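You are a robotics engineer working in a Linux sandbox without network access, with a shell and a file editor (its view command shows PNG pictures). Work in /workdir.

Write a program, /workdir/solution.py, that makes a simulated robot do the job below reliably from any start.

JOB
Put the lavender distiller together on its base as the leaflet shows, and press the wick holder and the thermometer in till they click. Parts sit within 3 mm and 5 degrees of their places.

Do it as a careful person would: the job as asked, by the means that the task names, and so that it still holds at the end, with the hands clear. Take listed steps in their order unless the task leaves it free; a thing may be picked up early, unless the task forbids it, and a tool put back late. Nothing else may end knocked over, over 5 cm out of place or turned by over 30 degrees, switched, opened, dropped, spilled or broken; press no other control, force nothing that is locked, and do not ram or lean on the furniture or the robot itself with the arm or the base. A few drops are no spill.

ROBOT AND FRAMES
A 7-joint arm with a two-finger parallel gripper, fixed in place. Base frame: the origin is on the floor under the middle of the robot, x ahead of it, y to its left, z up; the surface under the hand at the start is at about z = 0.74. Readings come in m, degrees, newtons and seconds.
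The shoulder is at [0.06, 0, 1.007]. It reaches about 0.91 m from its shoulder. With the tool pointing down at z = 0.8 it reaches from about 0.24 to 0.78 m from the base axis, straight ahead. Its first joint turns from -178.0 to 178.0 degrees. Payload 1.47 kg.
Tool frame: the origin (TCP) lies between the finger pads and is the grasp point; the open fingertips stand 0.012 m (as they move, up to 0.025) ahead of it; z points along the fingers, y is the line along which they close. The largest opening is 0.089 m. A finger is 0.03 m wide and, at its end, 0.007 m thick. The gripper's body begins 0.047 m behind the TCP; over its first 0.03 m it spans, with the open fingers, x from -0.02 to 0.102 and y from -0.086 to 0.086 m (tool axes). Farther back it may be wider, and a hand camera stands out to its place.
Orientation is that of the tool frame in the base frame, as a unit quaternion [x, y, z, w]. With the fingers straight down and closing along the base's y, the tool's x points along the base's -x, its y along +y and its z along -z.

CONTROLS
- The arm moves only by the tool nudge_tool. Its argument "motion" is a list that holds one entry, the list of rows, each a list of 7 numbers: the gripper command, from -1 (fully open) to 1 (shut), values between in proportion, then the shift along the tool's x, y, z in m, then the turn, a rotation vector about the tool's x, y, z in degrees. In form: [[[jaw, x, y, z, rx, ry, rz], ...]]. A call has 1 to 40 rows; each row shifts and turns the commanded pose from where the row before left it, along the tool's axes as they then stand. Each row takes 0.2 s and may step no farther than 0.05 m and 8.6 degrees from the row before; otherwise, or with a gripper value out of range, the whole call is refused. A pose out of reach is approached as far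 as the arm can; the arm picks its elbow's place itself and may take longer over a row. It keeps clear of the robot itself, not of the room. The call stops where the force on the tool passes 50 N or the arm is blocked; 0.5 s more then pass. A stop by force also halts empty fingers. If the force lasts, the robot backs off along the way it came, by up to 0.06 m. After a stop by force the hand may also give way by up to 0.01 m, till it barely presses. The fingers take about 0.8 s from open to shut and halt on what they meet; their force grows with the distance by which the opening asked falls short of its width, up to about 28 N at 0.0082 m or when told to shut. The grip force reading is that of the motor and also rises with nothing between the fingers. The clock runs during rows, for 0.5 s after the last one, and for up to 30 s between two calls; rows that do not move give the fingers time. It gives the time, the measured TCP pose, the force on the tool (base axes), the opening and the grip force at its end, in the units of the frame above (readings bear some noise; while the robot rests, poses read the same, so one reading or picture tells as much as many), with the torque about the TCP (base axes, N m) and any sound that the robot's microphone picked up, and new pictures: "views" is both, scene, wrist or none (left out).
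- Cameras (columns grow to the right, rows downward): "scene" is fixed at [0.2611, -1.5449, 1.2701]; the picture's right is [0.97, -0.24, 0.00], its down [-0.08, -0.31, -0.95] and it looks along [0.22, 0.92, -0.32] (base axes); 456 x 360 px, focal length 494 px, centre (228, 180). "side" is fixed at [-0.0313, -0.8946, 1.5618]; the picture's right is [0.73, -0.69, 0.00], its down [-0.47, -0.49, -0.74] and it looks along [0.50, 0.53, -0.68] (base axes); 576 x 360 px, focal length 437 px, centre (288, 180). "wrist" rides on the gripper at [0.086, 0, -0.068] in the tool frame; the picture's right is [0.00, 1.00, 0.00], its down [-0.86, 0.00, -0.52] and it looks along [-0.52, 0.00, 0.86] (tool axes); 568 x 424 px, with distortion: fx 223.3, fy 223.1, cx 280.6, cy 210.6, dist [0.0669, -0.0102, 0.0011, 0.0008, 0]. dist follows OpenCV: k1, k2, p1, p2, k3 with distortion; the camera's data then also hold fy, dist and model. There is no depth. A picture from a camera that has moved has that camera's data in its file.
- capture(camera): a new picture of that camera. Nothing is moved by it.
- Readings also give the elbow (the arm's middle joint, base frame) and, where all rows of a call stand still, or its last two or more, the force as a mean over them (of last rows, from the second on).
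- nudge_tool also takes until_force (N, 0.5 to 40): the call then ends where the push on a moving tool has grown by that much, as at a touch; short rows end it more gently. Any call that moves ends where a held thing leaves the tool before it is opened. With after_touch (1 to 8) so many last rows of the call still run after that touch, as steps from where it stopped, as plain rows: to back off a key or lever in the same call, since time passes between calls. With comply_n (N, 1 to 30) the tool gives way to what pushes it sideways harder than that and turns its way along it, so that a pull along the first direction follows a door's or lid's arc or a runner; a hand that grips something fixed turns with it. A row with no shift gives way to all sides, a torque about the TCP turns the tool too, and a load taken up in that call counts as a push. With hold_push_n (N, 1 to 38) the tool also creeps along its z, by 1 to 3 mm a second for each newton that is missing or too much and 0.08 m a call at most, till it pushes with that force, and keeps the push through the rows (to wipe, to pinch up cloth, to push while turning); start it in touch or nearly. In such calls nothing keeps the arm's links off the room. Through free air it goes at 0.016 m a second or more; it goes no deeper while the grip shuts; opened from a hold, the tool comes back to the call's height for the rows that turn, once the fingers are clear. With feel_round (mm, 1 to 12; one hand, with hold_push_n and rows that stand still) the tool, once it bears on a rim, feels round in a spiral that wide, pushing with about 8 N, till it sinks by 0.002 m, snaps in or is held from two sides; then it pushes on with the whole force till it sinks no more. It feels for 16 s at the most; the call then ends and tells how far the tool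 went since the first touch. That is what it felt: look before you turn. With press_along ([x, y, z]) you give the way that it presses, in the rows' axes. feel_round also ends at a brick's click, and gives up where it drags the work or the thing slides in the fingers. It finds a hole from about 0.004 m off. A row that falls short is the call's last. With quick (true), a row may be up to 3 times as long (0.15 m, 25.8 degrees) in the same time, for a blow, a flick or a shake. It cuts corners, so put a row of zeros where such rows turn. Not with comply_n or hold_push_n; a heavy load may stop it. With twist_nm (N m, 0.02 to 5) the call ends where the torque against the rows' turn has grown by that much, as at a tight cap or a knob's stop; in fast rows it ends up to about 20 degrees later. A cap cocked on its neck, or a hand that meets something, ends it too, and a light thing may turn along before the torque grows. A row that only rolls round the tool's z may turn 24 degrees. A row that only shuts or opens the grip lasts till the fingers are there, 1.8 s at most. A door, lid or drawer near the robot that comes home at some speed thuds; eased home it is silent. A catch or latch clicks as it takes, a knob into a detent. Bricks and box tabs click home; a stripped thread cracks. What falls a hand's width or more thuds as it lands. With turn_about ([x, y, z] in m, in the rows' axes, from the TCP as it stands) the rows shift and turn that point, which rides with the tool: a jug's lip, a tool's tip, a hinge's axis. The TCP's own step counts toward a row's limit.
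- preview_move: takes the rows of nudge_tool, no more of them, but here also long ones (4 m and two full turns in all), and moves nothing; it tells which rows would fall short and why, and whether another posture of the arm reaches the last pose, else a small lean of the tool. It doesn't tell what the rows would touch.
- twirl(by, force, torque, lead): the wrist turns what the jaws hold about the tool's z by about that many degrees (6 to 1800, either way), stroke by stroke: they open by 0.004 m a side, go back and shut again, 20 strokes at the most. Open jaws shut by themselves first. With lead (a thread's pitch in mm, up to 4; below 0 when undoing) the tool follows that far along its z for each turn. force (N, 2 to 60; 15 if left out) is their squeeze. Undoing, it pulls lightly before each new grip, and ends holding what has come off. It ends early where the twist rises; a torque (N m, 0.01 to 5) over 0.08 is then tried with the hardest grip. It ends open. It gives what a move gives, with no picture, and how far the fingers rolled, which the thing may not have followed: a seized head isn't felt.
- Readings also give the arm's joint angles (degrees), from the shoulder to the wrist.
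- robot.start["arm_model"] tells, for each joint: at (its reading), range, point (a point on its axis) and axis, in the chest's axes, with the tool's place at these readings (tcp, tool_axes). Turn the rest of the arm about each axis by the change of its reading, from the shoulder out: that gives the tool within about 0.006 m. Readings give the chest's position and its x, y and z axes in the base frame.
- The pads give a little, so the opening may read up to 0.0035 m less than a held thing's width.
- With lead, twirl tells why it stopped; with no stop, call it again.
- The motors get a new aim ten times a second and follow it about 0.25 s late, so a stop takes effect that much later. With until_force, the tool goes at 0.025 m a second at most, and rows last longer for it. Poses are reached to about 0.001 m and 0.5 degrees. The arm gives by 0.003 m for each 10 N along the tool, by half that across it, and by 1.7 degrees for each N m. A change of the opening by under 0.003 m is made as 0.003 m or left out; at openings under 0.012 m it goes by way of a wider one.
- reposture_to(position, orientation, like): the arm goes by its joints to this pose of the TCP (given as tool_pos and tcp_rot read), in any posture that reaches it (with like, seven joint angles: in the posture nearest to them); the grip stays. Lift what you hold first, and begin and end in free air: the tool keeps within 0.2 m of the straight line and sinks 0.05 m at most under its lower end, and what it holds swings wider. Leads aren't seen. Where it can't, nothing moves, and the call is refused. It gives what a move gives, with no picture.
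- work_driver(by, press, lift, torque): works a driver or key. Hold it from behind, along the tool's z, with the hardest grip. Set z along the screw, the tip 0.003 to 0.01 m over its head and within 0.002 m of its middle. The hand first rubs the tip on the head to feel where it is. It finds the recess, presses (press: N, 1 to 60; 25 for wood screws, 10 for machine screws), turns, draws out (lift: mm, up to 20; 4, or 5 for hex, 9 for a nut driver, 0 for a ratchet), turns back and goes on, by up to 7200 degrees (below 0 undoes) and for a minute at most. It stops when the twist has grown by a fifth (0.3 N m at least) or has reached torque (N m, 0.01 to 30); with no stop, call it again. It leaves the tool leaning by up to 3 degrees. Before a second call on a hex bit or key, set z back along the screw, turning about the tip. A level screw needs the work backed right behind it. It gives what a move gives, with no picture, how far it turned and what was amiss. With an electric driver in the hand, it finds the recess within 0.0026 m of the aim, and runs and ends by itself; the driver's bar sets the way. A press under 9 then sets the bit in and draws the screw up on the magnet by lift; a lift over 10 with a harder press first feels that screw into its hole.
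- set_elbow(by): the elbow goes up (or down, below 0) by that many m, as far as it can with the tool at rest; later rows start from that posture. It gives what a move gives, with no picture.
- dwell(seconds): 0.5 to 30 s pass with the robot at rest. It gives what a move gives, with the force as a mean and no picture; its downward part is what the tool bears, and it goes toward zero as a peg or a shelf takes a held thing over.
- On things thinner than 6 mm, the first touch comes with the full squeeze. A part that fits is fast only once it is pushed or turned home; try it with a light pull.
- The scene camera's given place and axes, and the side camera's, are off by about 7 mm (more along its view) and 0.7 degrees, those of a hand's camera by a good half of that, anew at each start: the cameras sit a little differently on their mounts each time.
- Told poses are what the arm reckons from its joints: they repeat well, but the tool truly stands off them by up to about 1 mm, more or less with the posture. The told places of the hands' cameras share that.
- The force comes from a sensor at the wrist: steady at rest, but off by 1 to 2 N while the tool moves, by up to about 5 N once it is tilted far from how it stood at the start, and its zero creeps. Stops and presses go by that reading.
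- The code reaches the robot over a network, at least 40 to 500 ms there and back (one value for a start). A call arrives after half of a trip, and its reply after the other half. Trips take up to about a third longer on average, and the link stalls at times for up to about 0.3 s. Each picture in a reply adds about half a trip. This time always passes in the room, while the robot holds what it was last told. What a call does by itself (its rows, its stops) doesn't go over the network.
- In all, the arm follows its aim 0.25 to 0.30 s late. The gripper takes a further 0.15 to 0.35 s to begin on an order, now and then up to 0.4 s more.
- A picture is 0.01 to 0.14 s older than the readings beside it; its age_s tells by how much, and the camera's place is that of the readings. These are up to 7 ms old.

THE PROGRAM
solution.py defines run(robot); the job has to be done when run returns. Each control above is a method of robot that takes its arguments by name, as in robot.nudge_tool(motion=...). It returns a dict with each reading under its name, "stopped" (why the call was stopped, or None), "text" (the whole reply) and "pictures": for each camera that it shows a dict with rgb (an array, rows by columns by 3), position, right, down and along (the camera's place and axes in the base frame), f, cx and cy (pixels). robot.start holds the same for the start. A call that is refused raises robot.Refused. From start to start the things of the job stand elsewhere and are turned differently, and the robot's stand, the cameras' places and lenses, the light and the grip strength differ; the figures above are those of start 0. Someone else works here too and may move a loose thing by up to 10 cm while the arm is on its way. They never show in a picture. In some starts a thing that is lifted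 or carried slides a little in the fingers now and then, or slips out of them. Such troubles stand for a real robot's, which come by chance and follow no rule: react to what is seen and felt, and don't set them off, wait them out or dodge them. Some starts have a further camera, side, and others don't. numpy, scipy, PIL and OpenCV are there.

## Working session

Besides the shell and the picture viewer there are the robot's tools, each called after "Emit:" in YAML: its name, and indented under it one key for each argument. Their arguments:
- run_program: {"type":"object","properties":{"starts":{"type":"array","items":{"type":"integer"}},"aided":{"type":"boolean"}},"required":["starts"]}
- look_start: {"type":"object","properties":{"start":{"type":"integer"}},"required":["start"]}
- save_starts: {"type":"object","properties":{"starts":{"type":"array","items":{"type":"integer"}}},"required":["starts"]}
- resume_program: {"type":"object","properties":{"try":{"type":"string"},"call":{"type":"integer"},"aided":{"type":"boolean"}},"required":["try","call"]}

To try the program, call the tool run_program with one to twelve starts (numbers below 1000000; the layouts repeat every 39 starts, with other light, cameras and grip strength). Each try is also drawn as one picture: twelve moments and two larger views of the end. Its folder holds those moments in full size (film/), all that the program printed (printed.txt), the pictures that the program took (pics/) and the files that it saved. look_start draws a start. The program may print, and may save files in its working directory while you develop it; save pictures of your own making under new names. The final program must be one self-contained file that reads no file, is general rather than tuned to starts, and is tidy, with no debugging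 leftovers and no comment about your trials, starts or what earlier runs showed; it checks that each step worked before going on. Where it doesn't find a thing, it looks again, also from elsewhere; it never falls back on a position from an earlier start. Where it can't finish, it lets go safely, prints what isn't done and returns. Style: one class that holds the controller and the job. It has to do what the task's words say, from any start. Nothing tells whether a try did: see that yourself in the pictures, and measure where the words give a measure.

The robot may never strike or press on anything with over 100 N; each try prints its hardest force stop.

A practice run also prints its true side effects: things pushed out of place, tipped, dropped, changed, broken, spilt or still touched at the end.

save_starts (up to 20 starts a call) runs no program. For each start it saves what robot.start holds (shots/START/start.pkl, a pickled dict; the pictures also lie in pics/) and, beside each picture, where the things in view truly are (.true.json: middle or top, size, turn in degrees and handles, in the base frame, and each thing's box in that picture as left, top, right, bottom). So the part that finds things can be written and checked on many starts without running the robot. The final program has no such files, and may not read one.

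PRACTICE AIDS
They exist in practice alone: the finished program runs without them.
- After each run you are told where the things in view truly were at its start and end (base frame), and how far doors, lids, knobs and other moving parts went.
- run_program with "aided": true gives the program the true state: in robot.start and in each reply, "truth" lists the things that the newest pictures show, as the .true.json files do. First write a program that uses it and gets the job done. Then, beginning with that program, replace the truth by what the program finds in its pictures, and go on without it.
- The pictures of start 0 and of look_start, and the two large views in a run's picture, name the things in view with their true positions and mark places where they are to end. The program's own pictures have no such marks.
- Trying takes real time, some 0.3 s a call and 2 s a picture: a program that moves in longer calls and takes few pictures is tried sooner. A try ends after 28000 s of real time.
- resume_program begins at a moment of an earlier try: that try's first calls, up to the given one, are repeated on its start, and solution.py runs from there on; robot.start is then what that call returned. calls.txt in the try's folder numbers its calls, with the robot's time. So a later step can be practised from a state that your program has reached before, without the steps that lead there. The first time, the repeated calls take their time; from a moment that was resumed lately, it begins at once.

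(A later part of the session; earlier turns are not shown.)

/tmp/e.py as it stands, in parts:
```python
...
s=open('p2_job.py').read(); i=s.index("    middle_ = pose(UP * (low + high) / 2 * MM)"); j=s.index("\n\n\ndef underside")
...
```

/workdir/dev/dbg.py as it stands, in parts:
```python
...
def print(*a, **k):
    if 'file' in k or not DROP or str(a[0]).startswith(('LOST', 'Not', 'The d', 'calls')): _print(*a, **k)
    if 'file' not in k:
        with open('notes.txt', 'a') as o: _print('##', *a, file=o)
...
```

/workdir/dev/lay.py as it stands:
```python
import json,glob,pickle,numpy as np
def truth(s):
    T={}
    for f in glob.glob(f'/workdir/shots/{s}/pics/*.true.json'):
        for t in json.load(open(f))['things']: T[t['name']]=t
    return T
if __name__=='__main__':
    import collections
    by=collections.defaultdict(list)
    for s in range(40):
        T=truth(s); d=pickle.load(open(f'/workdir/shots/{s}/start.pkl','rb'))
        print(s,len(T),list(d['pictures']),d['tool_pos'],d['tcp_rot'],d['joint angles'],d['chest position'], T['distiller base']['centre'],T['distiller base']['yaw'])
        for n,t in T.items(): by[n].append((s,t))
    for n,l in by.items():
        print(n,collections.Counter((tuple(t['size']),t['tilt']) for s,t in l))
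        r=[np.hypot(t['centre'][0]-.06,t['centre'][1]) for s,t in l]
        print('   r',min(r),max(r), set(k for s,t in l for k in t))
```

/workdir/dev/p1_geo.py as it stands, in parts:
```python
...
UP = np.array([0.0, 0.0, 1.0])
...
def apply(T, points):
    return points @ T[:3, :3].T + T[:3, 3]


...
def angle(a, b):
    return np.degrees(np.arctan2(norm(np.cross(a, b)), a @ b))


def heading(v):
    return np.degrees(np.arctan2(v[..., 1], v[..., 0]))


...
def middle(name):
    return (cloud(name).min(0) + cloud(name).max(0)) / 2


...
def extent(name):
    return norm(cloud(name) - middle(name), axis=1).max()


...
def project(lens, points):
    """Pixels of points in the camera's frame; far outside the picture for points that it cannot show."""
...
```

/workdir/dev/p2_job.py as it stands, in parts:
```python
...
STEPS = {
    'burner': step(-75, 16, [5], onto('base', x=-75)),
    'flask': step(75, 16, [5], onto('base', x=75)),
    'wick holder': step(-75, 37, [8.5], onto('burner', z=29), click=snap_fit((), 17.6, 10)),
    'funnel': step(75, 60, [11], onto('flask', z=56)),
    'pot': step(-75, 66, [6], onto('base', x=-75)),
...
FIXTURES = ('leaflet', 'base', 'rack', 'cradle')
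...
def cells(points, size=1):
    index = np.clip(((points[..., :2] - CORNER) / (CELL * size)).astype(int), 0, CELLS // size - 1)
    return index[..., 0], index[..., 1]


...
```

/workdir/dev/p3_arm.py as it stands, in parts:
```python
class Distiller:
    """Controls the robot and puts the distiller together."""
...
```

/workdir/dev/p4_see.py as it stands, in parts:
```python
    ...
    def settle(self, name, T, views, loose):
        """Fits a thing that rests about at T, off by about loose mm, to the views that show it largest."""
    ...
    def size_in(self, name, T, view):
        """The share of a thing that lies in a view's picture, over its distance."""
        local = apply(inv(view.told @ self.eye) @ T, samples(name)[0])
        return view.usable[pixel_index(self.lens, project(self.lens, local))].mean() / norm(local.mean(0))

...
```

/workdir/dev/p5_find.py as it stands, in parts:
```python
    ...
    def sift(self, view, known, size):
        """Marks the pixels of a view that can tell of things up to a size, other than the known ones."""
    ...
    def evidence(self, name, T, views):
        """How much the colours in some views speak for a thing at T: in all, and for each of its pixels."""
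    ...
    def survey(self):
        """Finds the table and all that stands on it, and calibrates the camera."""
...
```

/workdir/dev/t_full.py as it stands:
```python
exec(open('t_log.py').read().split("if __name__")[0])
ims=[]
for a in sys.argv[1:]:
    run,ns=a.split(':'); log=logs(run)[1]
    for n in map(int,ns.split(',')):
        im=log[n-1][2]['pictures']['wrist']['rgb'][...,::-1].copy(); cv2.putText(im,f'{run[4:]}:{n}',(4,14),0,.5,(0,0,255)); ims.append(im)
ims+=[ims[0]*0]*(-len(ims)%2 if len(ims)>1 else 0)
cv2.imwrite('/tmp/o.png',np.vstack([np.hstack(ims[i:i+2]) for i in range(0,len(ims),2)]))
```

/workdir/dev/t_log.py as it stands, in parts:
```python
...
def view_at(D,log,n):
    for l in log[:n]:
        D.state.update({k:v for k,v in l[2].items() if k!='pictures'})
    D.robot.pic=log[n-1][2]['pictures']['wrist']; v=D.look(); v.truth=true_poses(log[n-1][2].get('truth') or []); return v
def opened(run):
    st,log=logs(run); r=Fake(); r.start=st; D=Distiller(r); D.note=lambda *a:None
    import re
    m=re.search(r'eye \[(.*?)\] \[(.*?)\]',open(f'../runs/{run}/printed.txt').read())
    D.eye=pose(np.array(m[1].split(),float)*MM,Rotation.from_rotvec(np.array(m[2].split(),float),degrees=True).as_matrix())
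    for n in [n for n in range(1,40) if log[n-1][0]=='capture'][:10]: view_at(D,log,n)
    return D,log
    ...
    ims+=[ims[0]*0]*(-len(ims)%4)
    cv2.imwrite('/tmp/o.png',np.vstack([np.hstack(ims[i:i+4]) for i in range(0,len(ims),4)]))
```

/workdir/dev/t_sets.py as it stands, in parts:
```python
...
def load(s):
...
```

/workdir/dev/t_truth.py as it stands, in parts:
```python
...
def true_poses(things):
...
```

```bash
cd /workdir/runs; ls -la 023_start21 023_start21/pics | head -40; cat 023_start21/printed.txt; tail -5 023_start21/calls.txt; tail -5 023_start21/trace.txt; cat 023_start21/notes.txt; free -m; df -h /workdir | tail -1; du -sh /workdir/runs
```

```text
023_start21:
total 1272
drwxr-xr-x  4 agent agent    4096 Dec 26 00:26 .
drwxr-xr-x 69 agent agent    4096 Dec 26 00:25 ..
-rw-r--r--  1 agent agent     398 Jan  1  1970 calls.txt
drwxr-xr-x  2 agent agent    4096 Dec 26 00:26 film
-rw-r--r--  1 agent agent 1167427 Jan  1  1970 film.png
drwxr-xr-x  2 agent agent    4096 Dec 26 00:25 pics
-rw-r--r--  1 agent agent       0 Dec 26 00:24 printed.txt
-rw-r--r--  1 agent agent  104817 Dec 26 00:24 solution.py
-rw-r--r--  1 agent agent    1981 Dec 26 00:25 trace.txt

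023_start21/pics:
total 4028
drwxr-xr-x 2 agent agent   4096 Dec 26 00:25 .
drwxr-xr-x 4 agent agent   4096 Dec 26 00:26 ..
-rw-r--r-- 1 agent agent    199 Jan  1  1970 000_scene.json
-rw-r--r-- 1 agent agent 239619 Jan  1  1970 000_scene.png
-rw-r--r-- 1 agent agent    197 Jan  1  1970 000_side.json
-rw-r--r-- 1 agent agent 371488 Jan  1  1970 000_side.png
-rw-r--r-- 1 agent agent    273 Jan  1  1970 000_wrist.json
-rw-r--r-- 1 agent agent 351022 Jan  1  1970 000_wrist.png
-rw-r--r-- 1 agent agent    278 Jan  1  1970 005_wrist.json
-rw-r--r-- 1 agent agent 347355 Jan  1  1970 005_wrist.png
-rw-r--r-- 1 agent agent    280 Jan  1  1970 007_wrist.json
-rw-r--r-- 1 agent agent 340862 Jan  1  1970 007_wrist.png
-rw-r--r-- 1 agent agent    280 Jan  1  1970 009_wrist.json
-rw-r--r-- 1 agent agent 338410 Jan  1  1970 009_wrist.png
-rw-r--r-- 1 agent agent    275 Jan  1  1970 012_wrist.json
-rw-r--r-- 1 agent agent 344205 Jan  1  1970 012_wrist.png
-rw-r--r-- 1 agent agent    278 Jan  1  1970 014_wrist.json
-rw-r--r-- 1 agent agent 332505 Jan  1  1970 014_wrist.png
-rw-r--r-- 1 agent agent    275 Jan  1  1970 016_wrist.json
-rw-r--r-- 1 agent agent 339463 Jan  1  1970 016_wrist.png
-rw-r--r-- 1 agent agent    279 Jan  1  1970 019_wrist.json
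-rw-r--r-- 1 agent agent 342575 Jan  1  1970 019_wrist.png
-rw-r--r-- 1 agent agent    279 Jan  1  1970 021_wrist.json
-rw-r--r-- 1 agent agent 354247 Jan  1  1970 021_wrist.png
-rw-r--r-- 1 agent agent    282 Jan  1  1970 024_wrist.json
-rw-r--r-- 1 agent agent 342164 Jan  1  1970 024_wrist.png
16 18.4 s capture
17 20.9 s reposture_to
18 21.0 s capture
19 23.5 s reposture_to
20 23.6 s capture
16 capture t=0.0 real=1.1 p=None w=None F=None q=None   
17 reposture_to t=20.9 real=1.6 p=[0.6158, 0.0996, 1.1036] w=0.0888 F=[1.1, 1.5, 0.3] q=[10.6, -7.8, -0.4, 117.4, -0.1, 35.5, 0.2]   
18 capture t=0.0 real=0.8 p=None w=None F=None q=None   
19 reposture_to t=23.5 real=1.6 p=[0.591, -0.1913, 1.104] w=0.0888 F=[0.7, 2.1, -0.4] q=[-18.7, -7.8, -1.1, 117.3, 0.0, 35.6, -0.1]   
20 capture t=0.0 real=1.2 p=None w=None F=None q=None   
               total        used        free      shared  buff/cache   available
Mem:            3984         367        3160          13         692        3616
Swap:              0           0           0
/dev/vda        252G   11G   72G  13% /
8.3G	/workdir/runscat: 023_start21/notes.txt: No such file or directory
```

```bash
cd /workdir/runs; cut -c1-220 023_start31/notes.txt | tail -42; echo; cut -c1-220 023_start32/notes.txt | tail -22
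```

```text
72 sink flask [ 0.1 -0.3  0.7] [0.0, 0.3, 0.9] [-0.05, -0.01, 0.02]
77 placed flask free [ 1.3 -1.   3.1] tilt 1.7 q 0.62 true [76.  -2.7 16.3] tilt 0.0 seen [75.4 -0.2 16. ]
77 refine flask moved [ 0.1 -0.3  0.3] [0.3 0.2 0. ] q 0.58 e 1.3 vs truth [ 2.8 -0.1 -0.1]
85 identify wick holder 0.75 tilt 89 off 1; 0.68 tilt 89 off 179; 0.64 tilt 64 off 25;
85 refine wick holder moved [-0.1 -0.  -0.4] [ 0.2  0.4 -0.1] q 0.60 e 1.6 vs truth [ 1.6 -0.5 -0.8]
85 plan wick holder False cost 2.1 lean 1 [ 34. -34.   0. 159.   1.  56.  55.]
88 refine wick holder moved [-0.  -0.3  0. ] [-0.1 -0.2 -1.3] q 0.58 e 1.2 vs truth [ 1.6 -0.6 -0.8]
90 gone wick holder -1.647498585353388
## the wick holder moved
99 found wick holder 428 e 1.8 q 0.44 at [348.6 207.5] tilt 63 vs truth [0.9 2.3 0.2] tilt 89
107 identify wick holder 0.67 tilt 138 off 100; 0.66 tilt 65 off 95; 0.65 tilt 139 off 55;
107 refine wick holder moved [-0.2 -0.1 -0. ] [ 0.3 -0.1 -0.5] q 0.48 e 2.0 vs truth [ 5.  10.2  1.3]
107 plan wick holder False cost 4.5 lean 2 [ 37. -13.   0. 142.  -2.  53. -34.]
111 refine wick holder moved [ 0.8 -0.6 -0. ] [ 0.1 -0.   4.7] q 0.49 e 1.7 vs truth [5.2 9.8 1.3]
113 identify wick holder 0.77 tilt 140 off 77; 0.74 tilt 89 off 152; 0.68 tilt 62 off 48;
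113 refine wick holder moved [-0.1 -0.1  0.1] [ 0.4 -0.1  2.1] q 0.56 e 1.8 vs truth [11.4 18.1  1.4]
113 refine wick holder moved [-0.   0.1  0.1] [ 0.2 -0.  -0.2] q 0.56 e 1.8 vs truth [11.3 18.3  1.4]
## the wick holder stands otherwise than it seemed
113 plan wick holder False cost 4.5 lean 5 [ 35. -16.   0. 147.   5.  45. 135.]
118 refine wick holder moved [0.1 1.8 0.1] [ 0.2 -0.1  3. ] q 0.42 e 2.0 vs truth [11.8 20.   1.5]
120 identify wick holder 0.68 tilt 92 off 13; 0.68 tilt 141 off 74; 0.68 tilt 63 off 78;
120 refine wick holder moved [ 0.  -0.1  0.2] [0.4 1.  1.6] q 0.47 e 2.3 vs truth [ 8.9 14.8 -0.2]
120 refine wick holder moved [ 0.1 -0.1  0.2] [0.2 0.6 1.3] q 0.48 e 2.2 vs truth [ 9.2 15.  -0.2]
## the wick holder stands otherwise than it seemed
120 plan wick holder False cost 4.1 lean 3 [ 35. -11.   0. 140.   4.  53. -39.]
125 refine wick holder moved [-1.3  0.2  0. ] [ 0.   0.1 -4.4] q 0.47 e 1.8 vs truth [ 7.6 14.4 -0.1]
127 identify wick holder 0.68 tilt 63 off 43; 0.67 tilt 90 off 41; 0.66 tilt 137 off 126;
127 refine wick holder moved [-0.   0.1 -0.1] [-0.3 -0.1 -0.1] q 0.45 e 2.1 vs truth [ 3.6 22.9 -0.3]
127 refine wick holder moved [0.2 0.3 0. ] [ 0.   0.  -0.1] q 0.45 e 2.0 vs truth [ 3.7 23.2 -0.3]
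## the wick holder stands otherwise than it seemed
## the wick holder cannot be taken as it seems to lie
136 found wick holder 432 e 1.6 q 0.46 at [347.8 207.3] tilt 63 vs truth [-0.1  2.3  0.5] tilt 89
144 identify wick holder 0.68 tilt 65 off 97; 0.67 tilt 137 off 99; 0.67 tilt 63 off 39;
144 refine wick holder moved [ 0.2 -0.2 -0. ] [-0.6  0.3  1.1] q 0.47 e 1.8 vs truth [0.8 1.9 0.1]
144 plan wick holder False cost 1.6 lean 1 [ 37. -13.   0. 142.  -1.  52. -28.]
148 refine wick holder moved [ 0.1 -0.7 -0.1] [ 0.4 -0.2  6.7] q 0.48 e 1.5 vs truth [-0.3  1.7  0.1]
150 identify wick holder 0.63 tilt 63 off 124; 0.61 tilt 90 off 67; 0.59 tilt 88 off 7;
150 refine wick holder moved [-0.1  0.1 -0. ] [-0.   0.1 -0.2] q 0.47 e 1.5 vs truth [ 4.5 10.9  0. ]
150 refine wick holder moved [0. 0. 0.] [ 0.  -0.2  0.2] q 0.41 e 1.6 vs truth [ 4.6 10.9  0. ]
## DBG ABORT the wick holder stands otherwise than it seemed
## Not done: wick holder, funnel, pot, stand, sieve, bucket, column, worm, basket, lid, helmet, swan neck, thermometer
## calls 152 pics 51 real 510 cpu 94 sim 308.7 eye [ 0.9  0.  -3.6] [-0.2 -0.1  0.3]

49 load burner moved [-0.3 -0.2  0.2] q 0.75 alt [-0.5 -0.3  0.1] [ 0.  -1.2  0. ] q 0.79  vs truth [ 0.7 -0.4 -0.2] tilt 0.6/0.0
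51 load burner moved [-0.3 -0.2  0.1] q 0.67 alt [-0.4 -0.2 -0.2] [-0.1 -0.6 -0. ] q 0.70  vs truth [ 0.9 -0.9  0.2] tilt 0.4/1.0
51 refine base moved [-0.2  0.3 -0.2] [-0.1  0.2  0. ] q 0.77 e 0.3 vs truth [ 1.   2.1 -0.2]
53 sink burner [ 0.3 -0.9 -0.3] [0.3, 0.0, 0.2] [0.0, 0.02, 0.01]
58 placed burner free [ 1.3 -0.2  0.9] tilt 0.5 q 0.81 true [-75.1  -1.1  16. ] tilt 0.0 seen [-74.9  -0.8  16. ]
58 refine burner moved [0.8 0.7 0.2] [-0.1 -0.1  0. ] q 0.79 e 2.6 vs truth [1.1 1.  0.3]
58 plan flask True cost 0.9 lean 0 [-40.  11.   0. 109.  -0.  60.   5.]
61 refine flask moved [ 0.3  0.2 -0. ] [ 0.  0. -0.] q 0.89 e 2.6 vs truth [1.4 2.1 0.1]
63 refine flask moved [-0.3 -0.5  0.2] [0.2 0.1 0. ] q 0.66 e 2.1 vs truth [1.1 1.5 0.3]
65 width flask 17.1 of 18.0
67 load flask moved [-0.2 -0.4  0.4] q 0.53 alt [-0.1 -0.5  0.8] [ 0.2 -0.1 -0. ] q 0.61  vs truth [-0.1 -1.2  0.6] tilt 0.5/0.0
69 load flask moved [ 0.3 -0.2  0.3] q 0.75 alt [ 0.3 -0.2  0.6] [ 0.   0.1 -0. ] q 0.78  vs truth [ 0.5 -1.5 -0. ] tilt 0.2/1.0
69 refine base moved [ 0.2 -0.   0.1] [ 0.1 -0.2  0. ] q 0.74 e 0.2 vs truth [ 1.1  2.  -0.1]
71 sink flask [-0.4 -0.5 -0.2] [0.3, -0.1, 0.1] [0.05, 0.01, 0.0]
76 placed flask free [ 1.7 -0.6  3.1] tilt 1.6 q 0.72 true [74.4 -2.1 16.2] tilt 0.0 seen [74.6 -0.9 16. ]
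76 refine flask moved [0.8 0.4 0.3] [-0.1  0.2  0. ] q 0.66 e 1.5 vs truth [1.3 1.6 0.1]
88 identify wick holder 0.49 tilt 0 off 89; 0.46 tilt 63 off 53; 0.46 tilt 90 off 36;
88 refine wick holder moved [ 0.3 -0.1 -0.1] [-0. -0. -0.] q 0.34 e 1.5 vs truth [ 435.4 -386.8    2.4]
## the wick holder cannot be taken as it seems to lie
## the wick holder is nowhere to be seen
## Not done: wick holder, funnel, pot, stand, sieve, bucket, column, worm, basket, lid, helmet, swan neck, thermometer
## calls 137 pics 50 real 503 cpu 109 sim 257.3 eye [-1.2  2.   1.6] [ 0.5  0.3 -0.1]
```

```bash
cd /workdir/runs; dmesg 2>/dev/null | tail -8; ls 023_start21/pics | tail -3; cat 023_start21/calls.txt | tr '\n' ';'; ls -la --time-style=full-iso 023_start*/trace.txt 023_start*/solution.py | cut -c30-; cat ../dev/t_sets.py; cat ../dev/t_sweep.py
```

```text
021_wrist.png
024_wrist.json
024_wrist.png
1 1.9 s reposture_to;2 3.6 s reposture_to;3 5.3 s reposture_to;4 5.4 s capture;5 7.9 s reposture_to;6 8.0 s capture;7 9.6 s reposture_to;8 9.7 s capture;9 12.1 s reposture_to;10 12.2 s capture;11 14.0 s reposture_to;12 14.1 s capture;13 16.6 s reposture_to;14 16.7 s capture;15 18.3 s reposture_to;16 18.4 s capture;17 20.9 s reposture_to;18 21.0 s capture;19 23.5 s reposture_to;20 23.6 s capture;17 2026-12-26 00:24:45.963837279 +0000 023_start21/solution.py
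81 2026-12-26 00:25:18.309269344 +0000 023_start21/trace.txt
17 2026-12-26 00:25:30.197207437 +0000 023_start26/solution.py
17 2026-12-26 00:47:53.698199473 +0000 023_start26/trace.txt
17 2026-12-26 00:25:26.609269694 +0000 023_start28/solution.py
09 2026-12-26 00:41:50.796274565 +0000 023_start28/trace.txt
17 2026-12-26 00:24:05.049672965 +0000 023_start30/solution.py
42 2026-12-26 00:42:14.318340410 +0000 023_start30/trace.txt
17 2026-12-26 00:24:04.037109440 +0000 023_start31/solution.py
17 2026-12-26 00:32:34.582511371 +0000 023_start31/trace.txt
17 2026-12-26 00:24:42.286855689 +0000 023_start32/solution.py
71 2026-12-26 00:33:07.316939184 +0000 023_start32/trace.txt
17 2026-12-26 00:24:49.337268122 +0000 023_start33/solution.py
19 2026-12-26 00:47:19.165325055 +0000 023_start33/trace.txt
17 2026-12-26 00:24:04.668707842 +0000 023_start34/solution.py
48 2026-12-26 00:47:38.526948782 +0000 023_start34/trace.txt
17 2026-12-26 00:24:04.502013713 +0000 023_start36/solution.py
34 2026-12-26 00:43:07.444117538 +0000 023_start36/trace.txt
17 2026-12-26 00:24:49.830666894 +0000 023_start37/solution.py
50 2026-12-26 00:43:30.569871829 +0000 023_start37/trace.txt
import sys,pickle,time,glob
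for f in ('p1_geo.py','p2_job.py','p3_arm.py'): src=open(f).read(); exec(src) if f!='p3_arm.py' else None
import os
parts=['p3_arm.py','p4_see.py']+(['p5_find.py'] if os.path.exists('p5_find.py') else [])+['p6_do.py']
exec(''.join(open(f).read() for f in parts)); exec(open('t_truth.py').read())
from lay import truth
SETS={1:'009',4:'009',8:'009',12:'010',16:'010',19:'010',22:'010',38:'010'}
WORM={1:43,22:5,35:10}
class Fake:
    Refused=Exception
    def capture(s,camera): return dict(pictures={'wrist':s.pic},stopped=None)
def load(s):
    d=pickle.load(open(f'../shots/{s}/start.pkl','rb')); r=Fake(); r.start=d; D=Distiller(r); D.note=lambda *a:None
    S=pickle.load(open(f'../runs/{SETS[s]}_start{s}/shots.pkl','rb')); views=[]; th=dict(truth(s))
    for x in S:
        r.pic=x['pic']; D.state['tool_pos']=x['p']; D.state['tcp_rot']=Rotation.from_matrix(x['R']).as_quat(); v=D.look(); v.rgb=x['pic']['rgb']; views.append(v)
        th.update({t['name']:t for t in x['truth']})
    at=with_fixtures(true_poses(th.values()))
    if s in WORM:
        T=turn('z',WORM[s])@turn('y',90); T[:3,3]=np.array(th['copper worm']['centre'])-T[:3,:3]@[0,0,.0575]; at['worm']=T
    if s==38:
        T=turn('z',45)@turn('y',63); T[:3,3]=np.array(th['small funnel']['centre'])-T[:3,:3]@[0,0,.0156]; at['funnel']=T
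    return D,views,at
exec(open('t_sets.py').read())
class Mock:
    Refused=KeyError
    def __init__(s,d): s.start=d; s.n=0; s.low=9
    def reposture_to(s,position,orientation,like):
        s.n+=1; s.low=min(s.low,position[2]); return {'tool_pos':position,'tcp_rot':orientation,'joint angles':like,'stopped':None}
    def nudge_tool(s,**k): s.n+=100; return {'stopped':None}
for s in [int(a) for a in sys.argv[1:]]:
    d=pickle.load(open(f'../shots/{s}/start.pkl','rb')); m=Mock(d); D=Distiller(m); D.look=lambda: D.tool[:3,3].round(2).tolist()
    q0=D.posture; t0=D.tool
    v=D.sweep(.48,0)
    print(s,'ground',D.ground.sum(),'z0 %.2f'%t0[2,3],len(v),m.n,'low %.2f'%m.low,D.arm_clear(q0[None]),[int(heading(np.array(p)-D.pivots[0])) for p in v], v[:1],v[-1:])
```

```bash
cd /workdir/dev; export OMP_NUM_THREADS=1; cat > t_replay.py <<'E'
# t_replay.py RUN : re-runs the survey on the logged replies (same calls assumed)
exec(open('t_log.py').read().split("if __name__")[0])
import resource
class Replay:
    class Refused(Exception): pass
    def __init__(s,st,log): s.start=st; s.log=log; s.n=0
    def __getattr__(s,name):
        def f(**kw):
            l=s.log[s.n]; s.n+=1; assert l[0]==name,(s.n,l[0],name)
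            if isinstance(l[2],str): raise s.Refused(l[2])
            return l[2]
        return f
def surveyed(run,note=lambda *a:None):
    st,log=pickle.load(open(f'../runs/{run}/log.pkl','rb')); tr={}
    log=log[:70]
    for l in log[:50]:
        if not isinstance(l[2],str): tr.update(true_poses(l[2].get('truth') or [])) if l[0]=='capture' else 0
    D=Distiller(Replay(st,log)); D.note=note; D.survey(); return D,tr
if 't_replay' in sys.argv[0]:
    for run in sys.argv[1:]:
        t=time.process_time(); D,tr=surveyed(run)
        print(run,'cpu %.0f'%(time.process_time()-t),'MB',resource.getrusage(0).ru_maxrss//1024,'missing',[n for n in STEPS if n not in D.at],
              [(n,((apply(D.at[n],middle(n))-apply(tr[n],middle(n)))*1e3).round().tolist()) for n in STEPS if n in D.at and n in tr and norm(apply(D.at[n],middle(n))-apply(tr[n],middle(n)))>.005],flush=True)
E
cat > t_mem.py <<'E'
exec(open('t_replay.py').read().split("if 't_replay'")[0])
import tracemalloc
st,log=pickle.load(open(f'../runs/{sys.argv[1]}/log.pkl','rb')); log=log[:70]
D=Distiller(Replay(st,log)); D.note=lambda *a:None
tracemalloc.start()
for m in ('volume','sweep','search','calibrate','align'):
    def w(m=m,f=getattr(D,m)):
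        def g(*a,**k):
            r=f(*a,**k); print(m,[x>>20 for x in tracemalloc.get_traced_memory()]); tracemalloc.reset_peak(); return r
        return g
    setattr(D,m,w())
D.survey()
E
python3 t_mem.py 023_start31
```

```text
sweep [117, 138]
volume [169, 308]
search [169, 181]
search [121, 169]
align [121, 122]
search [121, 121]
volume [170, 310]
volume [218, 358]
search [218, 226]
search [170, 218]
search [122, 170]
volume [170, 310]
search [170, 177]
search [122, 170]
align [201, 221]
calibrate [136, 209]
```

```bash
cd /workdir/dev; export OMP_NUM_THREADS=1; cat t_ov3.py; grep -n capture ../runs/023_start31/trace.txt | cut -d' ' -f1 | cut -d: -f2 | tr '\n' ' '; echo; grep -n capture ../runs/023_start32/trace.txt | cut -d' ' -f1 | cut -d: -f2 | tr '\n' ' '; cat > t_crop.py <<'E'
# t_crop.py name R RUN:n,n ... crops around the true place of a part
exec(open('t_log.py').read().split("if __name__")[0])
name,R=sys.argv[1],int(sys.argv[2]); ims=[]
for a in sys.argv[3:]:
    run,ns=a.split(':'); D,log=opened(run)
    for n in map(int,ns.split(',')):
        tr={}
        for l in log[:n]: tr.update(true_poses(l[2].get('truth') or []))
        v=view_at(D,log,n); T=tr[name]
        c=project(D.lens,apply(inv(v.told@D.eye)@T,middle(name))).astype(int); x0,y0=np.clip(c-R,0,D.lens.size-2*R)
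        im=cv2.resize(v.picture['rgb'][y0:y0+2*R,x0:x0+2*R,::-1],(240,240),interpolation=cv2.INTER_CUBIC)
        cv2.putText(im,f'{run[9:]}:{n} d{norm((v.told-T)[:3,3])*1e3:.0f}',(4,14),0,.5,(0,0,255)); ims.append(im)
ims+=[ims[0]*0]*(-len(ims)%5 if len(ims)>5 else 0)
cv2.imwrite('/tmp/o.png',np.vstack([np.hstack(ims[i:i+5]) for i in range(0,len(ims),5)]))
E
```

```text
exec(open('t_log.py').read().split("if __name__")[0])
# usage: name RUN n1,n2 ; overlays the believed pose from notes.pkl
name,run,ns=sys.argv[1:4]; ims=[]
D,log=opened(run); notes,eye,ground=pickle.load(open(f'../runs/{run}/notes.pkl','rb')); D.eye=eye
for n in map(int,ns.split(',')):
    v=view_at(D,log,n); m=[x for x in notes if x[0]<=n and x[2]==name][-1]
    T=v.tool@m[3][1] if m[1]=='load' else m[4][name]; D.at={}
    p,_=D.visible_outline(name,T,v); px=project(D.lens,apply(inv(v.told@D.eye)@T,p))
    c=project(D.lens,apply(inv(v.told@D.eye)@T,middle(name))).astype(int); R=int(os.environ.get('R',80)); x0,y0=np.clip(c-R,0,D.lens.size-2*R)
    im=cv2.resize(v.picture['rgb'][y0:y0+2*R,x0:x0+2*R,::-1],(300,300),interpolation=cv2.INTER_CUBIC); im2=im.copy()
    for u in (px-[x0,y0]+.5)*150/R: cv2.circle(im2,tuple(u.astype(int)),1,(0,0,255),-1)
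    cv2.putText(im,f'{run[4:]}:{n}',(4,14),0,.5,(0,0,255)); ims.append(np.vstack([im,im2]))
cv2.imwrite('/tmp/o.png',np.hstack(ims))
5 7 9 11 13 15 17 19 21 24 27 30 32 36 42 44 48 51 56 58 62 64 68 70 75 77 80 82 85 88 90 94 96 99 102 104 107 111 113 118 120 125 127 131 133 136 139 141 144 148 150 
4 6 8 10 12 14 16 18 20 22 25 28 31 33 37 43 45 49 51 56 58 61 63 67 69 74 76 80 83 88 94 97 101 104 106 108 110 112 114 116 118 120 122 124 126 128 130 132 134 136 
```

```bash
cd /workdir/dev; export OMP_NUM_THREADS=1; python3 t_crop.py 'wick holder' 30 023_start31:80,82,85,88,90,94,96,99,102,104,107,111,113,118,120; cp /tmp/o.png /tmp/o1.png; python3 t_full.py 023_start31:104,113 023_start32:8,10; grep -n "^\(10[24]\|107\|11[13]\) " ../runs/023_start31/trace.txt | cut -c1-100
```

```text
102:102 capture t=0.0 real=1.2 p=None w=None F=None q=None   
104:104 capture t=0.0 real=1.2 p=None w=None F=None q=None   
107:107 capture t=0.0 real=1.1 p=None w=None F=None q=None   
111:111 capture t=0.0 real=1.0 p=None w=None F=None q=None   
113:113 capture t=0.0 real=1.0 p=None w=None F=None q=None   
```

View /tmp/o1.png

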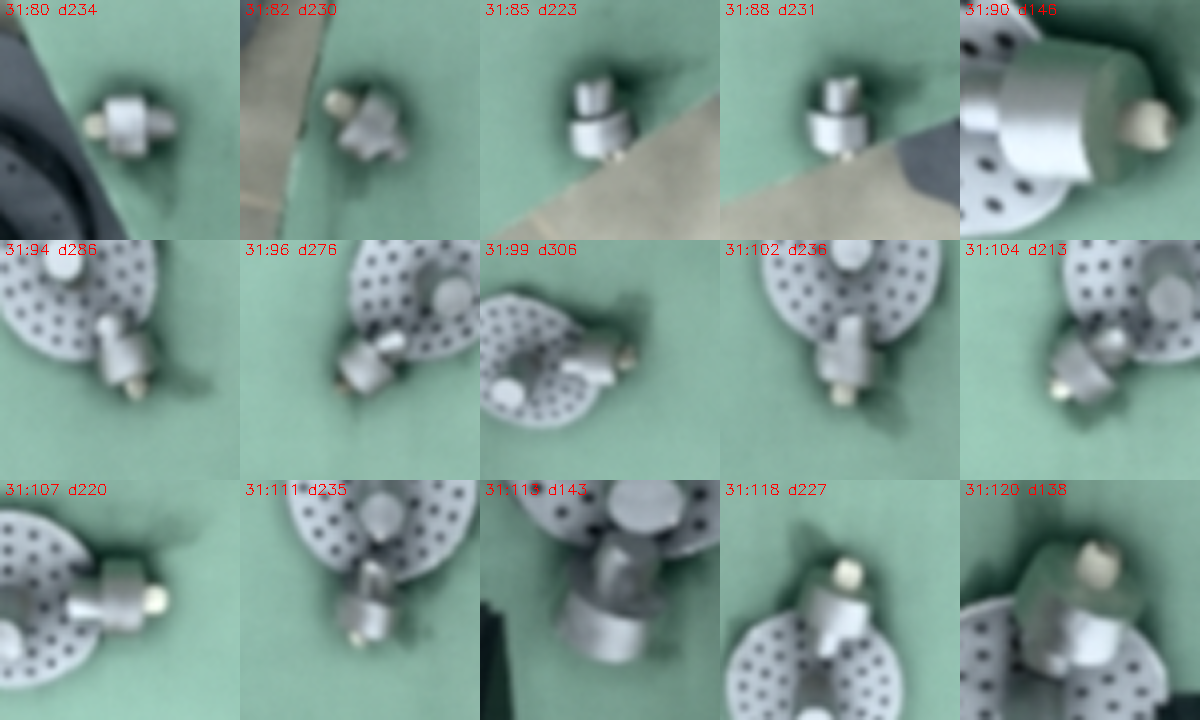

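View /tmp/o.png

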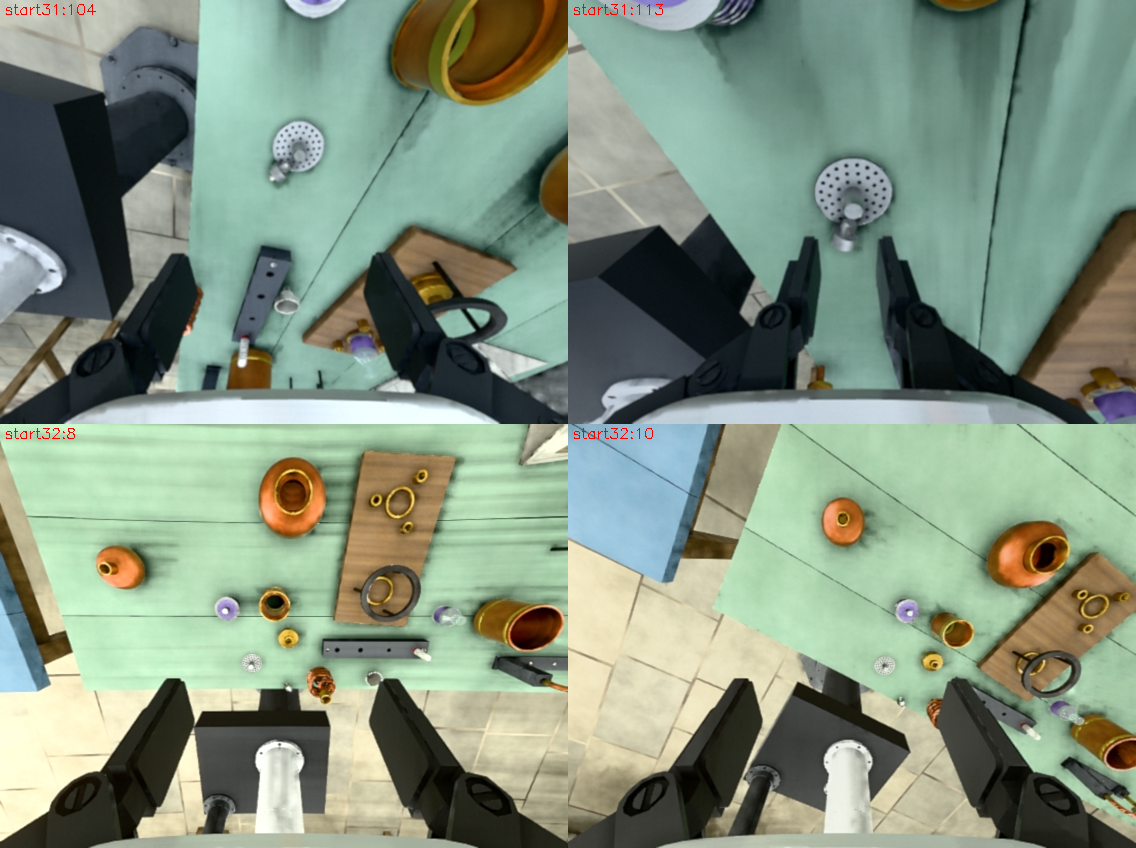

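```bash
cd /workdir/dev; export OMP_NUM_THREADS=1; cat > t_x.py <<'E'
exec(open('t_replay.py').read().split("if 't_replay'")[0])
run=sys.argv[1]; name='wick holder'
st,log=pickle.load(open(f'../runs/{run}/log.pkl','rb')); tr={}
for l in log[:50]: tr.update(true_poses(l[2].get('truth') or []))
D=Distiller(Replay(st,log[:70]))
def note(what,nm,*a):
    if what in('guess','found') and nm==name: print(what,'tilt %d'%angle(a[0][:3,2],UP),(apply(a[0],middle(nm))-apply(tr[nm],middle(nm)))*1e3,'total %d e %.1f q %.2f'%a[1:4])
D.note=note
def cal(views):
    D.at.pop(name,None)
    for v in views: D.sift(v,D.at,extent(name))
    print('true',D.evidence(name,tr[name],views),D.settle(name,tr[name],views,4)[1],'ground',D.ground[cells(tr[name][:3,3]+np.outer(np.arange(-3,4),[.01,0,0]),5)])
    ims=[]
    for v in views:
        if D.size_in(name,tr[name],v)>.5:
            R=25; c=project(D.lens,apply(inv(v.told@D.eye)@tr[name],middle(name))).astype(int); x0,y0=np.clip(c-R,0,D.lens.size-2*R)
            im=v.picture['rgb'][...,::-1].copy(); im2=im.copy(); im2[~v.telling.reshape(im.shape[:2])]//=3
            ims.append(np.vstack([cv2.resize(i[y0:y0+2*R,x0:x0+2*R],(200,200),interpolation=cv2.INTER_NEAREST) for i in (im,im2)]))
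    cv2.imwrite('/tmp/o.png',np.hstack(ims)); sys.exit()
D.calibrate=cal
D.survey()
E
python3 t_x.py 023_start32; python3 - <<'E'
from lay import truth
import numpy as np
for s in range(39):
    t=truth(s)['wick holder']['centre']; r=truth(s)['thermometer']; a=np.radians(r['turn'] if 'turn' in r else 0)
    print(s,np.round(t[:2],3),round(float(np.hypot(t[0]-.06,t[1])),3),end='; ')
E
```

```text
guess tilt 179 [ 432.3 -385.3    2.6] total 698 e 1.9 q 0.32
guess tilt 89 [ 431.8 -384.    -0. ] total 668 e 1.6 q 0.26
guess tilt 137 [ 434.2 -387.2    1.5] total 583 e 1.8 q 0.28
guess tilt 89 [ 433.7 -386.2   -0.1] total 641 e 1.9 q 0.30
guess tilt 138 [ 432.8 -384.     1.6] total 637 e 1.7 q 0.26
guess tilt 63 [ 433.5 -385.9    0.6] total 597 e 1.9 q 0.27
guess tilt 63 [ 433.8 -388.5    0.4] total 591 e 1.8 q 0.31
guess tilt 0 [ 433.  -381.5    2.5] total 598 e 1.5 q 0.34
guess tilt 0 [ 433.  -381.5    2.5] total 598 e 1.5 q 0.34
found tilt 0 [ 433.  -381.5    2.5] total 598 e 1.5 q 0.34
true (np.float32(-0.027354002), np.float64(-0.0006216818636113948)) 0.64005076660026 ground [False False False  True  True  True  True]
0 [ 0.471 -0.332] 0.528; 1 [0.329 0.457] 0.53; 2 [ 0.321 -0.008] 0.261; 3 [0.288 0.223] 0.319; 4 [0.087 0.513] 0.514; 5 [0.297 0.282] 0.368; 6 [0.279 0.518] 0.562; 7 [0.484 0.347] 0.548; 8 [0.569 0.409] 0.653; 9 [0.415 0.337] 0.489; 10 [0.517 0.22 ] 0.507; 11 [0.696 0.166] 0.657; 12 [0.252 0.463] 0.501; 13 [ 0.37  -0.388] 0.497; 14 [0.432 0.148] 0.4; 15 [ 0.319 -0.027] 0.26; 16 [ 0.646 -0.053] 0.588; 17 [0.218 0.319] 0.356; 18 [0.054 0.514] 0.514; 19 [0.577 0.01 ] 0.517; 20 [ 0.428 -0.266] 0.454; 21 [0.432 0.05 ] 0.375; 22 [0.332 0.26 ] 0.376; 23 [ 0.298 -0.264] 0.355; 24 [0.248 0.346] 0.394; 25 [0.678 0.   ] 0.618; 26 [0.133 0.359] 0.366; 27 [0.18  0.444]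 0.46; 28 [ 0.337 -0.414] 0.498; 29 [0.262 0.347] 0.402; 30 [0.506 0.098] 0.457; 31 [0.286 0.158] 0.276; 32 [ 0.281 -0.019] 0.222; 33 [0.666 0.103] 0.615; 34 [0.489 0.05 ] 0.432; 35 [0.359 0.352] 0.462; 36 [0.101 0.424] 0.426; 37 [0.237 0.239] 0.297; 38 [0.031 0.508] 0.509; 
```

View /tmp/o.png

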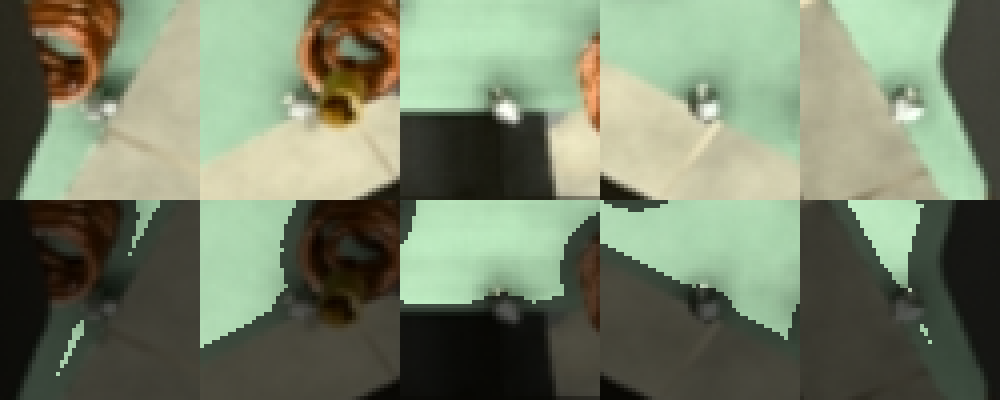

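```bash
cd /workdir/dev; export OMP_NUM_THREADS=1; python3 t_full.py 023_start32:80,83,88,28; grep -n "wick" ../runs/023_start34/notes.txt | head -8 | cut -c1-200;  grep -n -B8 -A6 "did not stay" ../runs/023_start33/notes.txt | cut -c1-200
```

```text
19:35 refine wick holder moved [-0.9  1.3  0. ] [ 0.1 -1.8  5.6] q 0.56 e 1.4 vs truth [ 0.5 -0.7 -0. ]
40:82 identify wick holder 0.85 tilt 91 off 2; 0.69 tilt 67 off 157; 0.68 tilt 87 off 177;
41:82 refine wick holder moved [-0.  -0.1  0.2] [-0.1  0.9  0.2] q 0.68 e 1.8 vs truth [ 0.1 -0.7 -0.4]
42:82 plan wick holder False cost 2.1 lean 2 [  7.  -0.   0. 128.   0.  55.   0.]
43:85 refine wick holder moved [ 0.2  1.6 -0.1] [ 0.  -0.4 -3.9] q 0.54 e 1.5 vs truth [ 0.3  0.1 -0.4]
44:87 identify wick holder 0.65 tilt 90 off 2; 0.53 tilt 62 off 27; 0.45 tilt 64 off 152;
45:87 refine wick holder moved [ 0.1 -0.  -0.1] [ 0.  -0.7  0. ] q 0.52 e 0.8 vs truth [ 0.6 -0.1 -0.4]
46:87 refine wick holder moved [-0.1 -0.5 -0.1] [ 0.  -0.4  1.2] q 0.50 e 0.5 vs truth [ 0.5 -0.4 -0.4]
120-222 sink stand [ 0.1  1.  10.5] [-0.4, 0.1, -0.9] [0.03, 0.01, -0.01]
121-224 sink stand [ 0.1  0.7 10.8] [-0.4, -0.1, -0.3] [0.04, -0.07, 0.01]
122-226 load stand moved [ 0.2  0.7 -0. ] q 0.22 alt [-0.4  1.8 -0.2] [-1.4  0.3  0.4] q 0.26 SLID vs truth [-11.3  -0.5  -4. ] tilt 0.5/18.0
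123-226 swung stand [14.6 23.7  0.6] [14.4 -9.4  2.4] q 0.22 -> 0.81
124-227 sink stand [0.5 2.2 7.6] [0.5, 2.0, -1.5] [0.2, -0.03, -0.03]
125-231 placed stand free [3.  6.8 2.3] tilt 0.9 q 0.17 true [ 76.7 -10.4  16.3] tilt 0.0 seen [71.9 -4.  16. ]
126-231 refine stand moved [0.3 0.8 0.5] [ 0.  -0.2  1.4] q 0.14 e 1.2 vs truth [ 5.2 -5.8  0.2]
127-238 refine stand moved [-1.2  1.5 -0.1] [ 0.1  0.2 -0.6] q 0.20 e 1.4 vs truth [ 4.  -5.2 -0.4]
128:## the stand did not stay in its place
129-247 found stand 33729 e 2.9 q 0.77 at [549.1 -39.1] tilt 0 vs truth [ 1.   0.8 -1.1] tilt 0
130-255 identify stand 1.12 tilt 0 off 0;
131-255 refine stand moved [-0.   0.   0.2] [0. 0. 0.] q 0.79 e 3.0 vs truth [ 1.   0.7 -0.1]
132-255 plan stand True cost 1.1 lean 0 [  0.   3.   0. 112.  -0.  65.  -2.]
133-258 refine stand moved [-0.4  0.  -0. ] [ 0.   0.2 -0.1] q 0.80 e 2.7 vs truth [ 0.7  0.7 -0.1]
134-260 refine stand moved [ 0.   0.1 -0.1] [-0.   0.2 -0.1] q 0.74 e 2.8 vs truth [ 0.9  0.8 -0.2]
```

View /tmp/o.png

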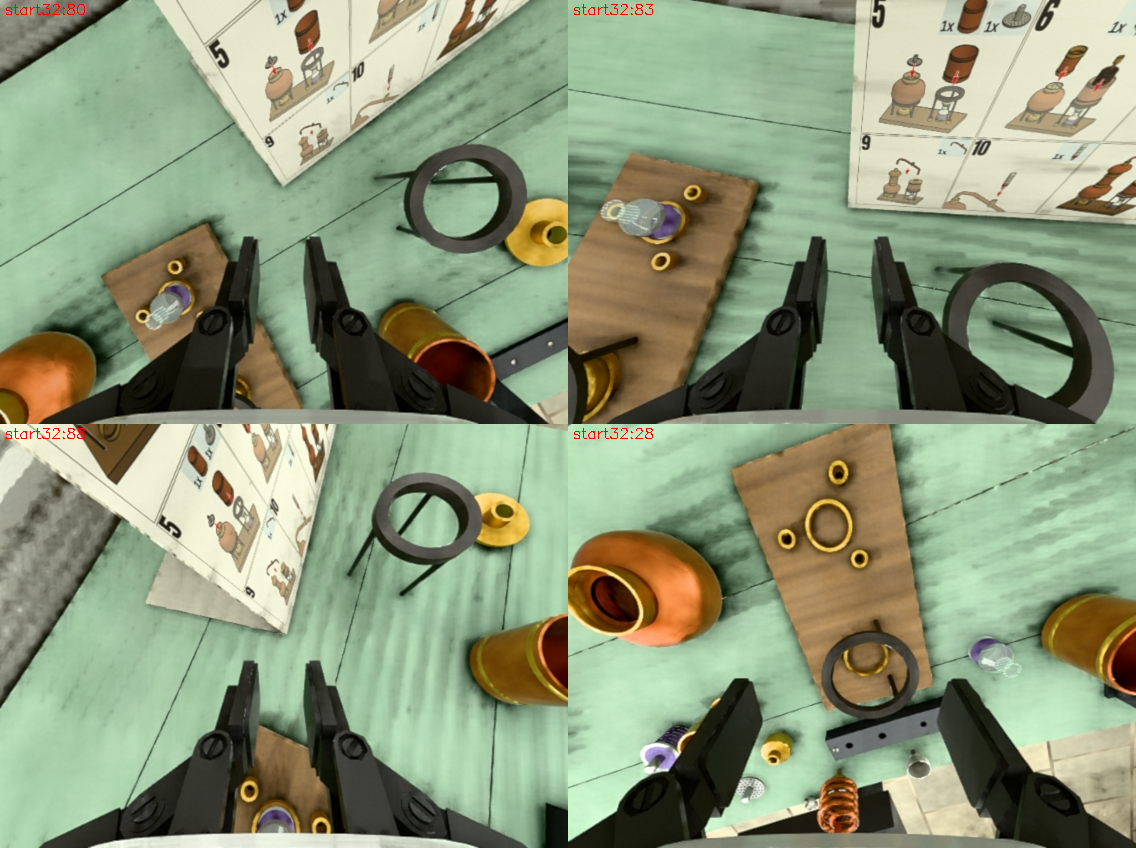

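```bash
cd /workdir/dev; export OMP_NUM_THREADS=1; cat t_leaf.py | head -20; cat > t_x2.py <<'E'
exec(open('t_log.py').read().split("if __name__")[0])
for f in sorted(glob.glob('../runs/02[0-9]_start*/notes.pkl')):
    notes=pickle.load(open(f,'rb'))[0]
    if not notes: continue
    at=notes[0][4]; s=int(f.split('start')[1].split('/')[0])
    r=at.get('rack'); L=at.get('leaflet')
    print(f[8:-10],[n for n in (*FIXTURES,*STEPS) if n not in at], None if L is None else ((inv(at['cradle'])@L)[:3,3]*1e3, round(heading(L[:3,0])-heading(at['cradle'][:3,0]))))
E
python3 t_x2.py; grep -n -B6 -A5 "cannot be taken" ../runs/023_start34/notes.txt | cut -c1-200
```

```text
exec(open('t_sets.py').read())
for s in (19,4,12):
    D,views,at=load(s); D.ground=table_top([v.picture for v in views]); D.search(('base','leaflet'),views,D.ground)
    D.at['base']=D.fit('base',D.at['base'],views,(6,6,1,.05,.05,3),calibrate=True)[0]
    T0=D.at['leaflet']; res=[]
    for w in (205,210,215):
        for lean in (15,20,25,30,35):
            SHAPES['leaflet']=[block('white',(0,-w,0),(3,w,300),lean=lean)]
            T,q=D.fit('leaflet',T0,views,(10,10,.1,.01,.01,3),reaches=(10,8,6,4,3,2)); res.append((round(float(q),2),w,lean))
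    print(s,sorted(res)[::-1][:5]); SHAPES['leaflet']=[block('white',(0,-205,0),(3,205,300),lean=31)]
020_start1 [] (array([-76.9, 423.9,   1.9]), 92)
020_start16 [] (array([ -3.8, 489.1,   0.4]), -88)
020_start17 [] (array([-38.9, 388. ,   2.2]), 90)
020_start18 [] (array([-109.7,  425.8,    1.8]), 88)
020_start4 [] (array([-75.8, 374.1,   2.1]), 84)
020_start8 [] (array([-117.7,  388.2,    3.6]), 98)
022_start20 [] (array([-15.5, 528.7,   2.3]), -88)
022_start21 [] (array([-30.1, 374.3,   2.9]), 81)
022_start23 [] (array([-602.5,  646. ,   -0. ]), -90)
022_start25 [] (array([-208.8,  534.5,    1.2]), 50)
022_start27 [] (array([-26. , 397.4,   1. ]), 100)
022_start28 [] (array([ 29.1, 440. ,   3.1]), 263)
022_start29 [] (array([-128. ,  362.8,    3. ]), 69)
022_start40 [] (array([-59.7, 424.1,   0.6]), 93)
023_start26 [] (array([-43. , 361.2,   4.2]), 92)
023_start28 [] (array([ 28.9, 440.2,   2.7]), 263)
023_start30 [] (array([ 24.1, 459.2,   1.3]), 261)
023_start31 [] (array([-177.8,  399.2,    3.4]), 81)
023_start32 [] (array([ 22.1, 469.6,   1. ]), 248)
023_start33 [] (array([-38.3, 514.8,   0.9]), 269)
023_start34 [] (array([  2.1, 415.8,   1.7]), 90)
023_start36 [] (array([-24.9, 377.5,   0.6]), 91)
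023_start37 [] (array([-85.2, 383.1,   2.6]), 96)
47-89 width wick holder 18.1 of 18.0
48-91 load wick holder moved [-0.1 -0.   0.1] q 0.60 alt [-0.  -0.  -0.7] [-0.  -1.2 -0. ] q 0.59  vs truth [-0.1  0.5  0.9] tilt 89.3/90.0
49-93 load wick holder moved [-0.1 -0.1  0.2] q 0.55 alt [-0.1 -0.1 -0.2] [-0.  -0.6  0. ] q 0.54  vs truth [-0.2  0.6  1.1] tilt 92.6/93.0
50-95 sink wick holder [ 0.2  0.3 -0.8] [0.6, -0.1, 0.5] [0.01, 0.12, 0.01]
51-100 identify wick holder 0.57 tilt 93 off 94; 0.48 tilt 64 off 96; 0.46 tilt 140 off 97;
52-100 refine wick holder moved [-0.1  0.   0. ] [0.2 0.7 0.6] q 0.49 e 0.6 vs truth [-0.2 -1.3 -0. ]
53:## the wick holder cannot be taken as it seems to lie
54-108 found wick holder 1046 e 1.7 q 0.63 at [469.3 142.3] tilt 88 vs truth [ 1.1 -0.8 -0.2] tilt 89
55-115 identify wick holder 0.82 tilt 87 off 91; 0.67 tilt 64 off 92; 0.62 tilt 66 off 88;
56-115 refine wick holder moved [ 0.  -0.  -0.2] [-0.2 -0.5  0. ] q 0.61 e 1.6 vs truth [ 0.7 -0.8 -0.3]
57-115 plan wick holder False cost 2.3 lean 62 [   3.   50.    0.   66.   26.  121. -154.]
58-122 refine wick holder moved [-0.3 -0.9  0.2] [ 0.4  1.  -0.2] q 0.51 e 1.5 vs truth [ 0.4 -1.8 -0.4]
```

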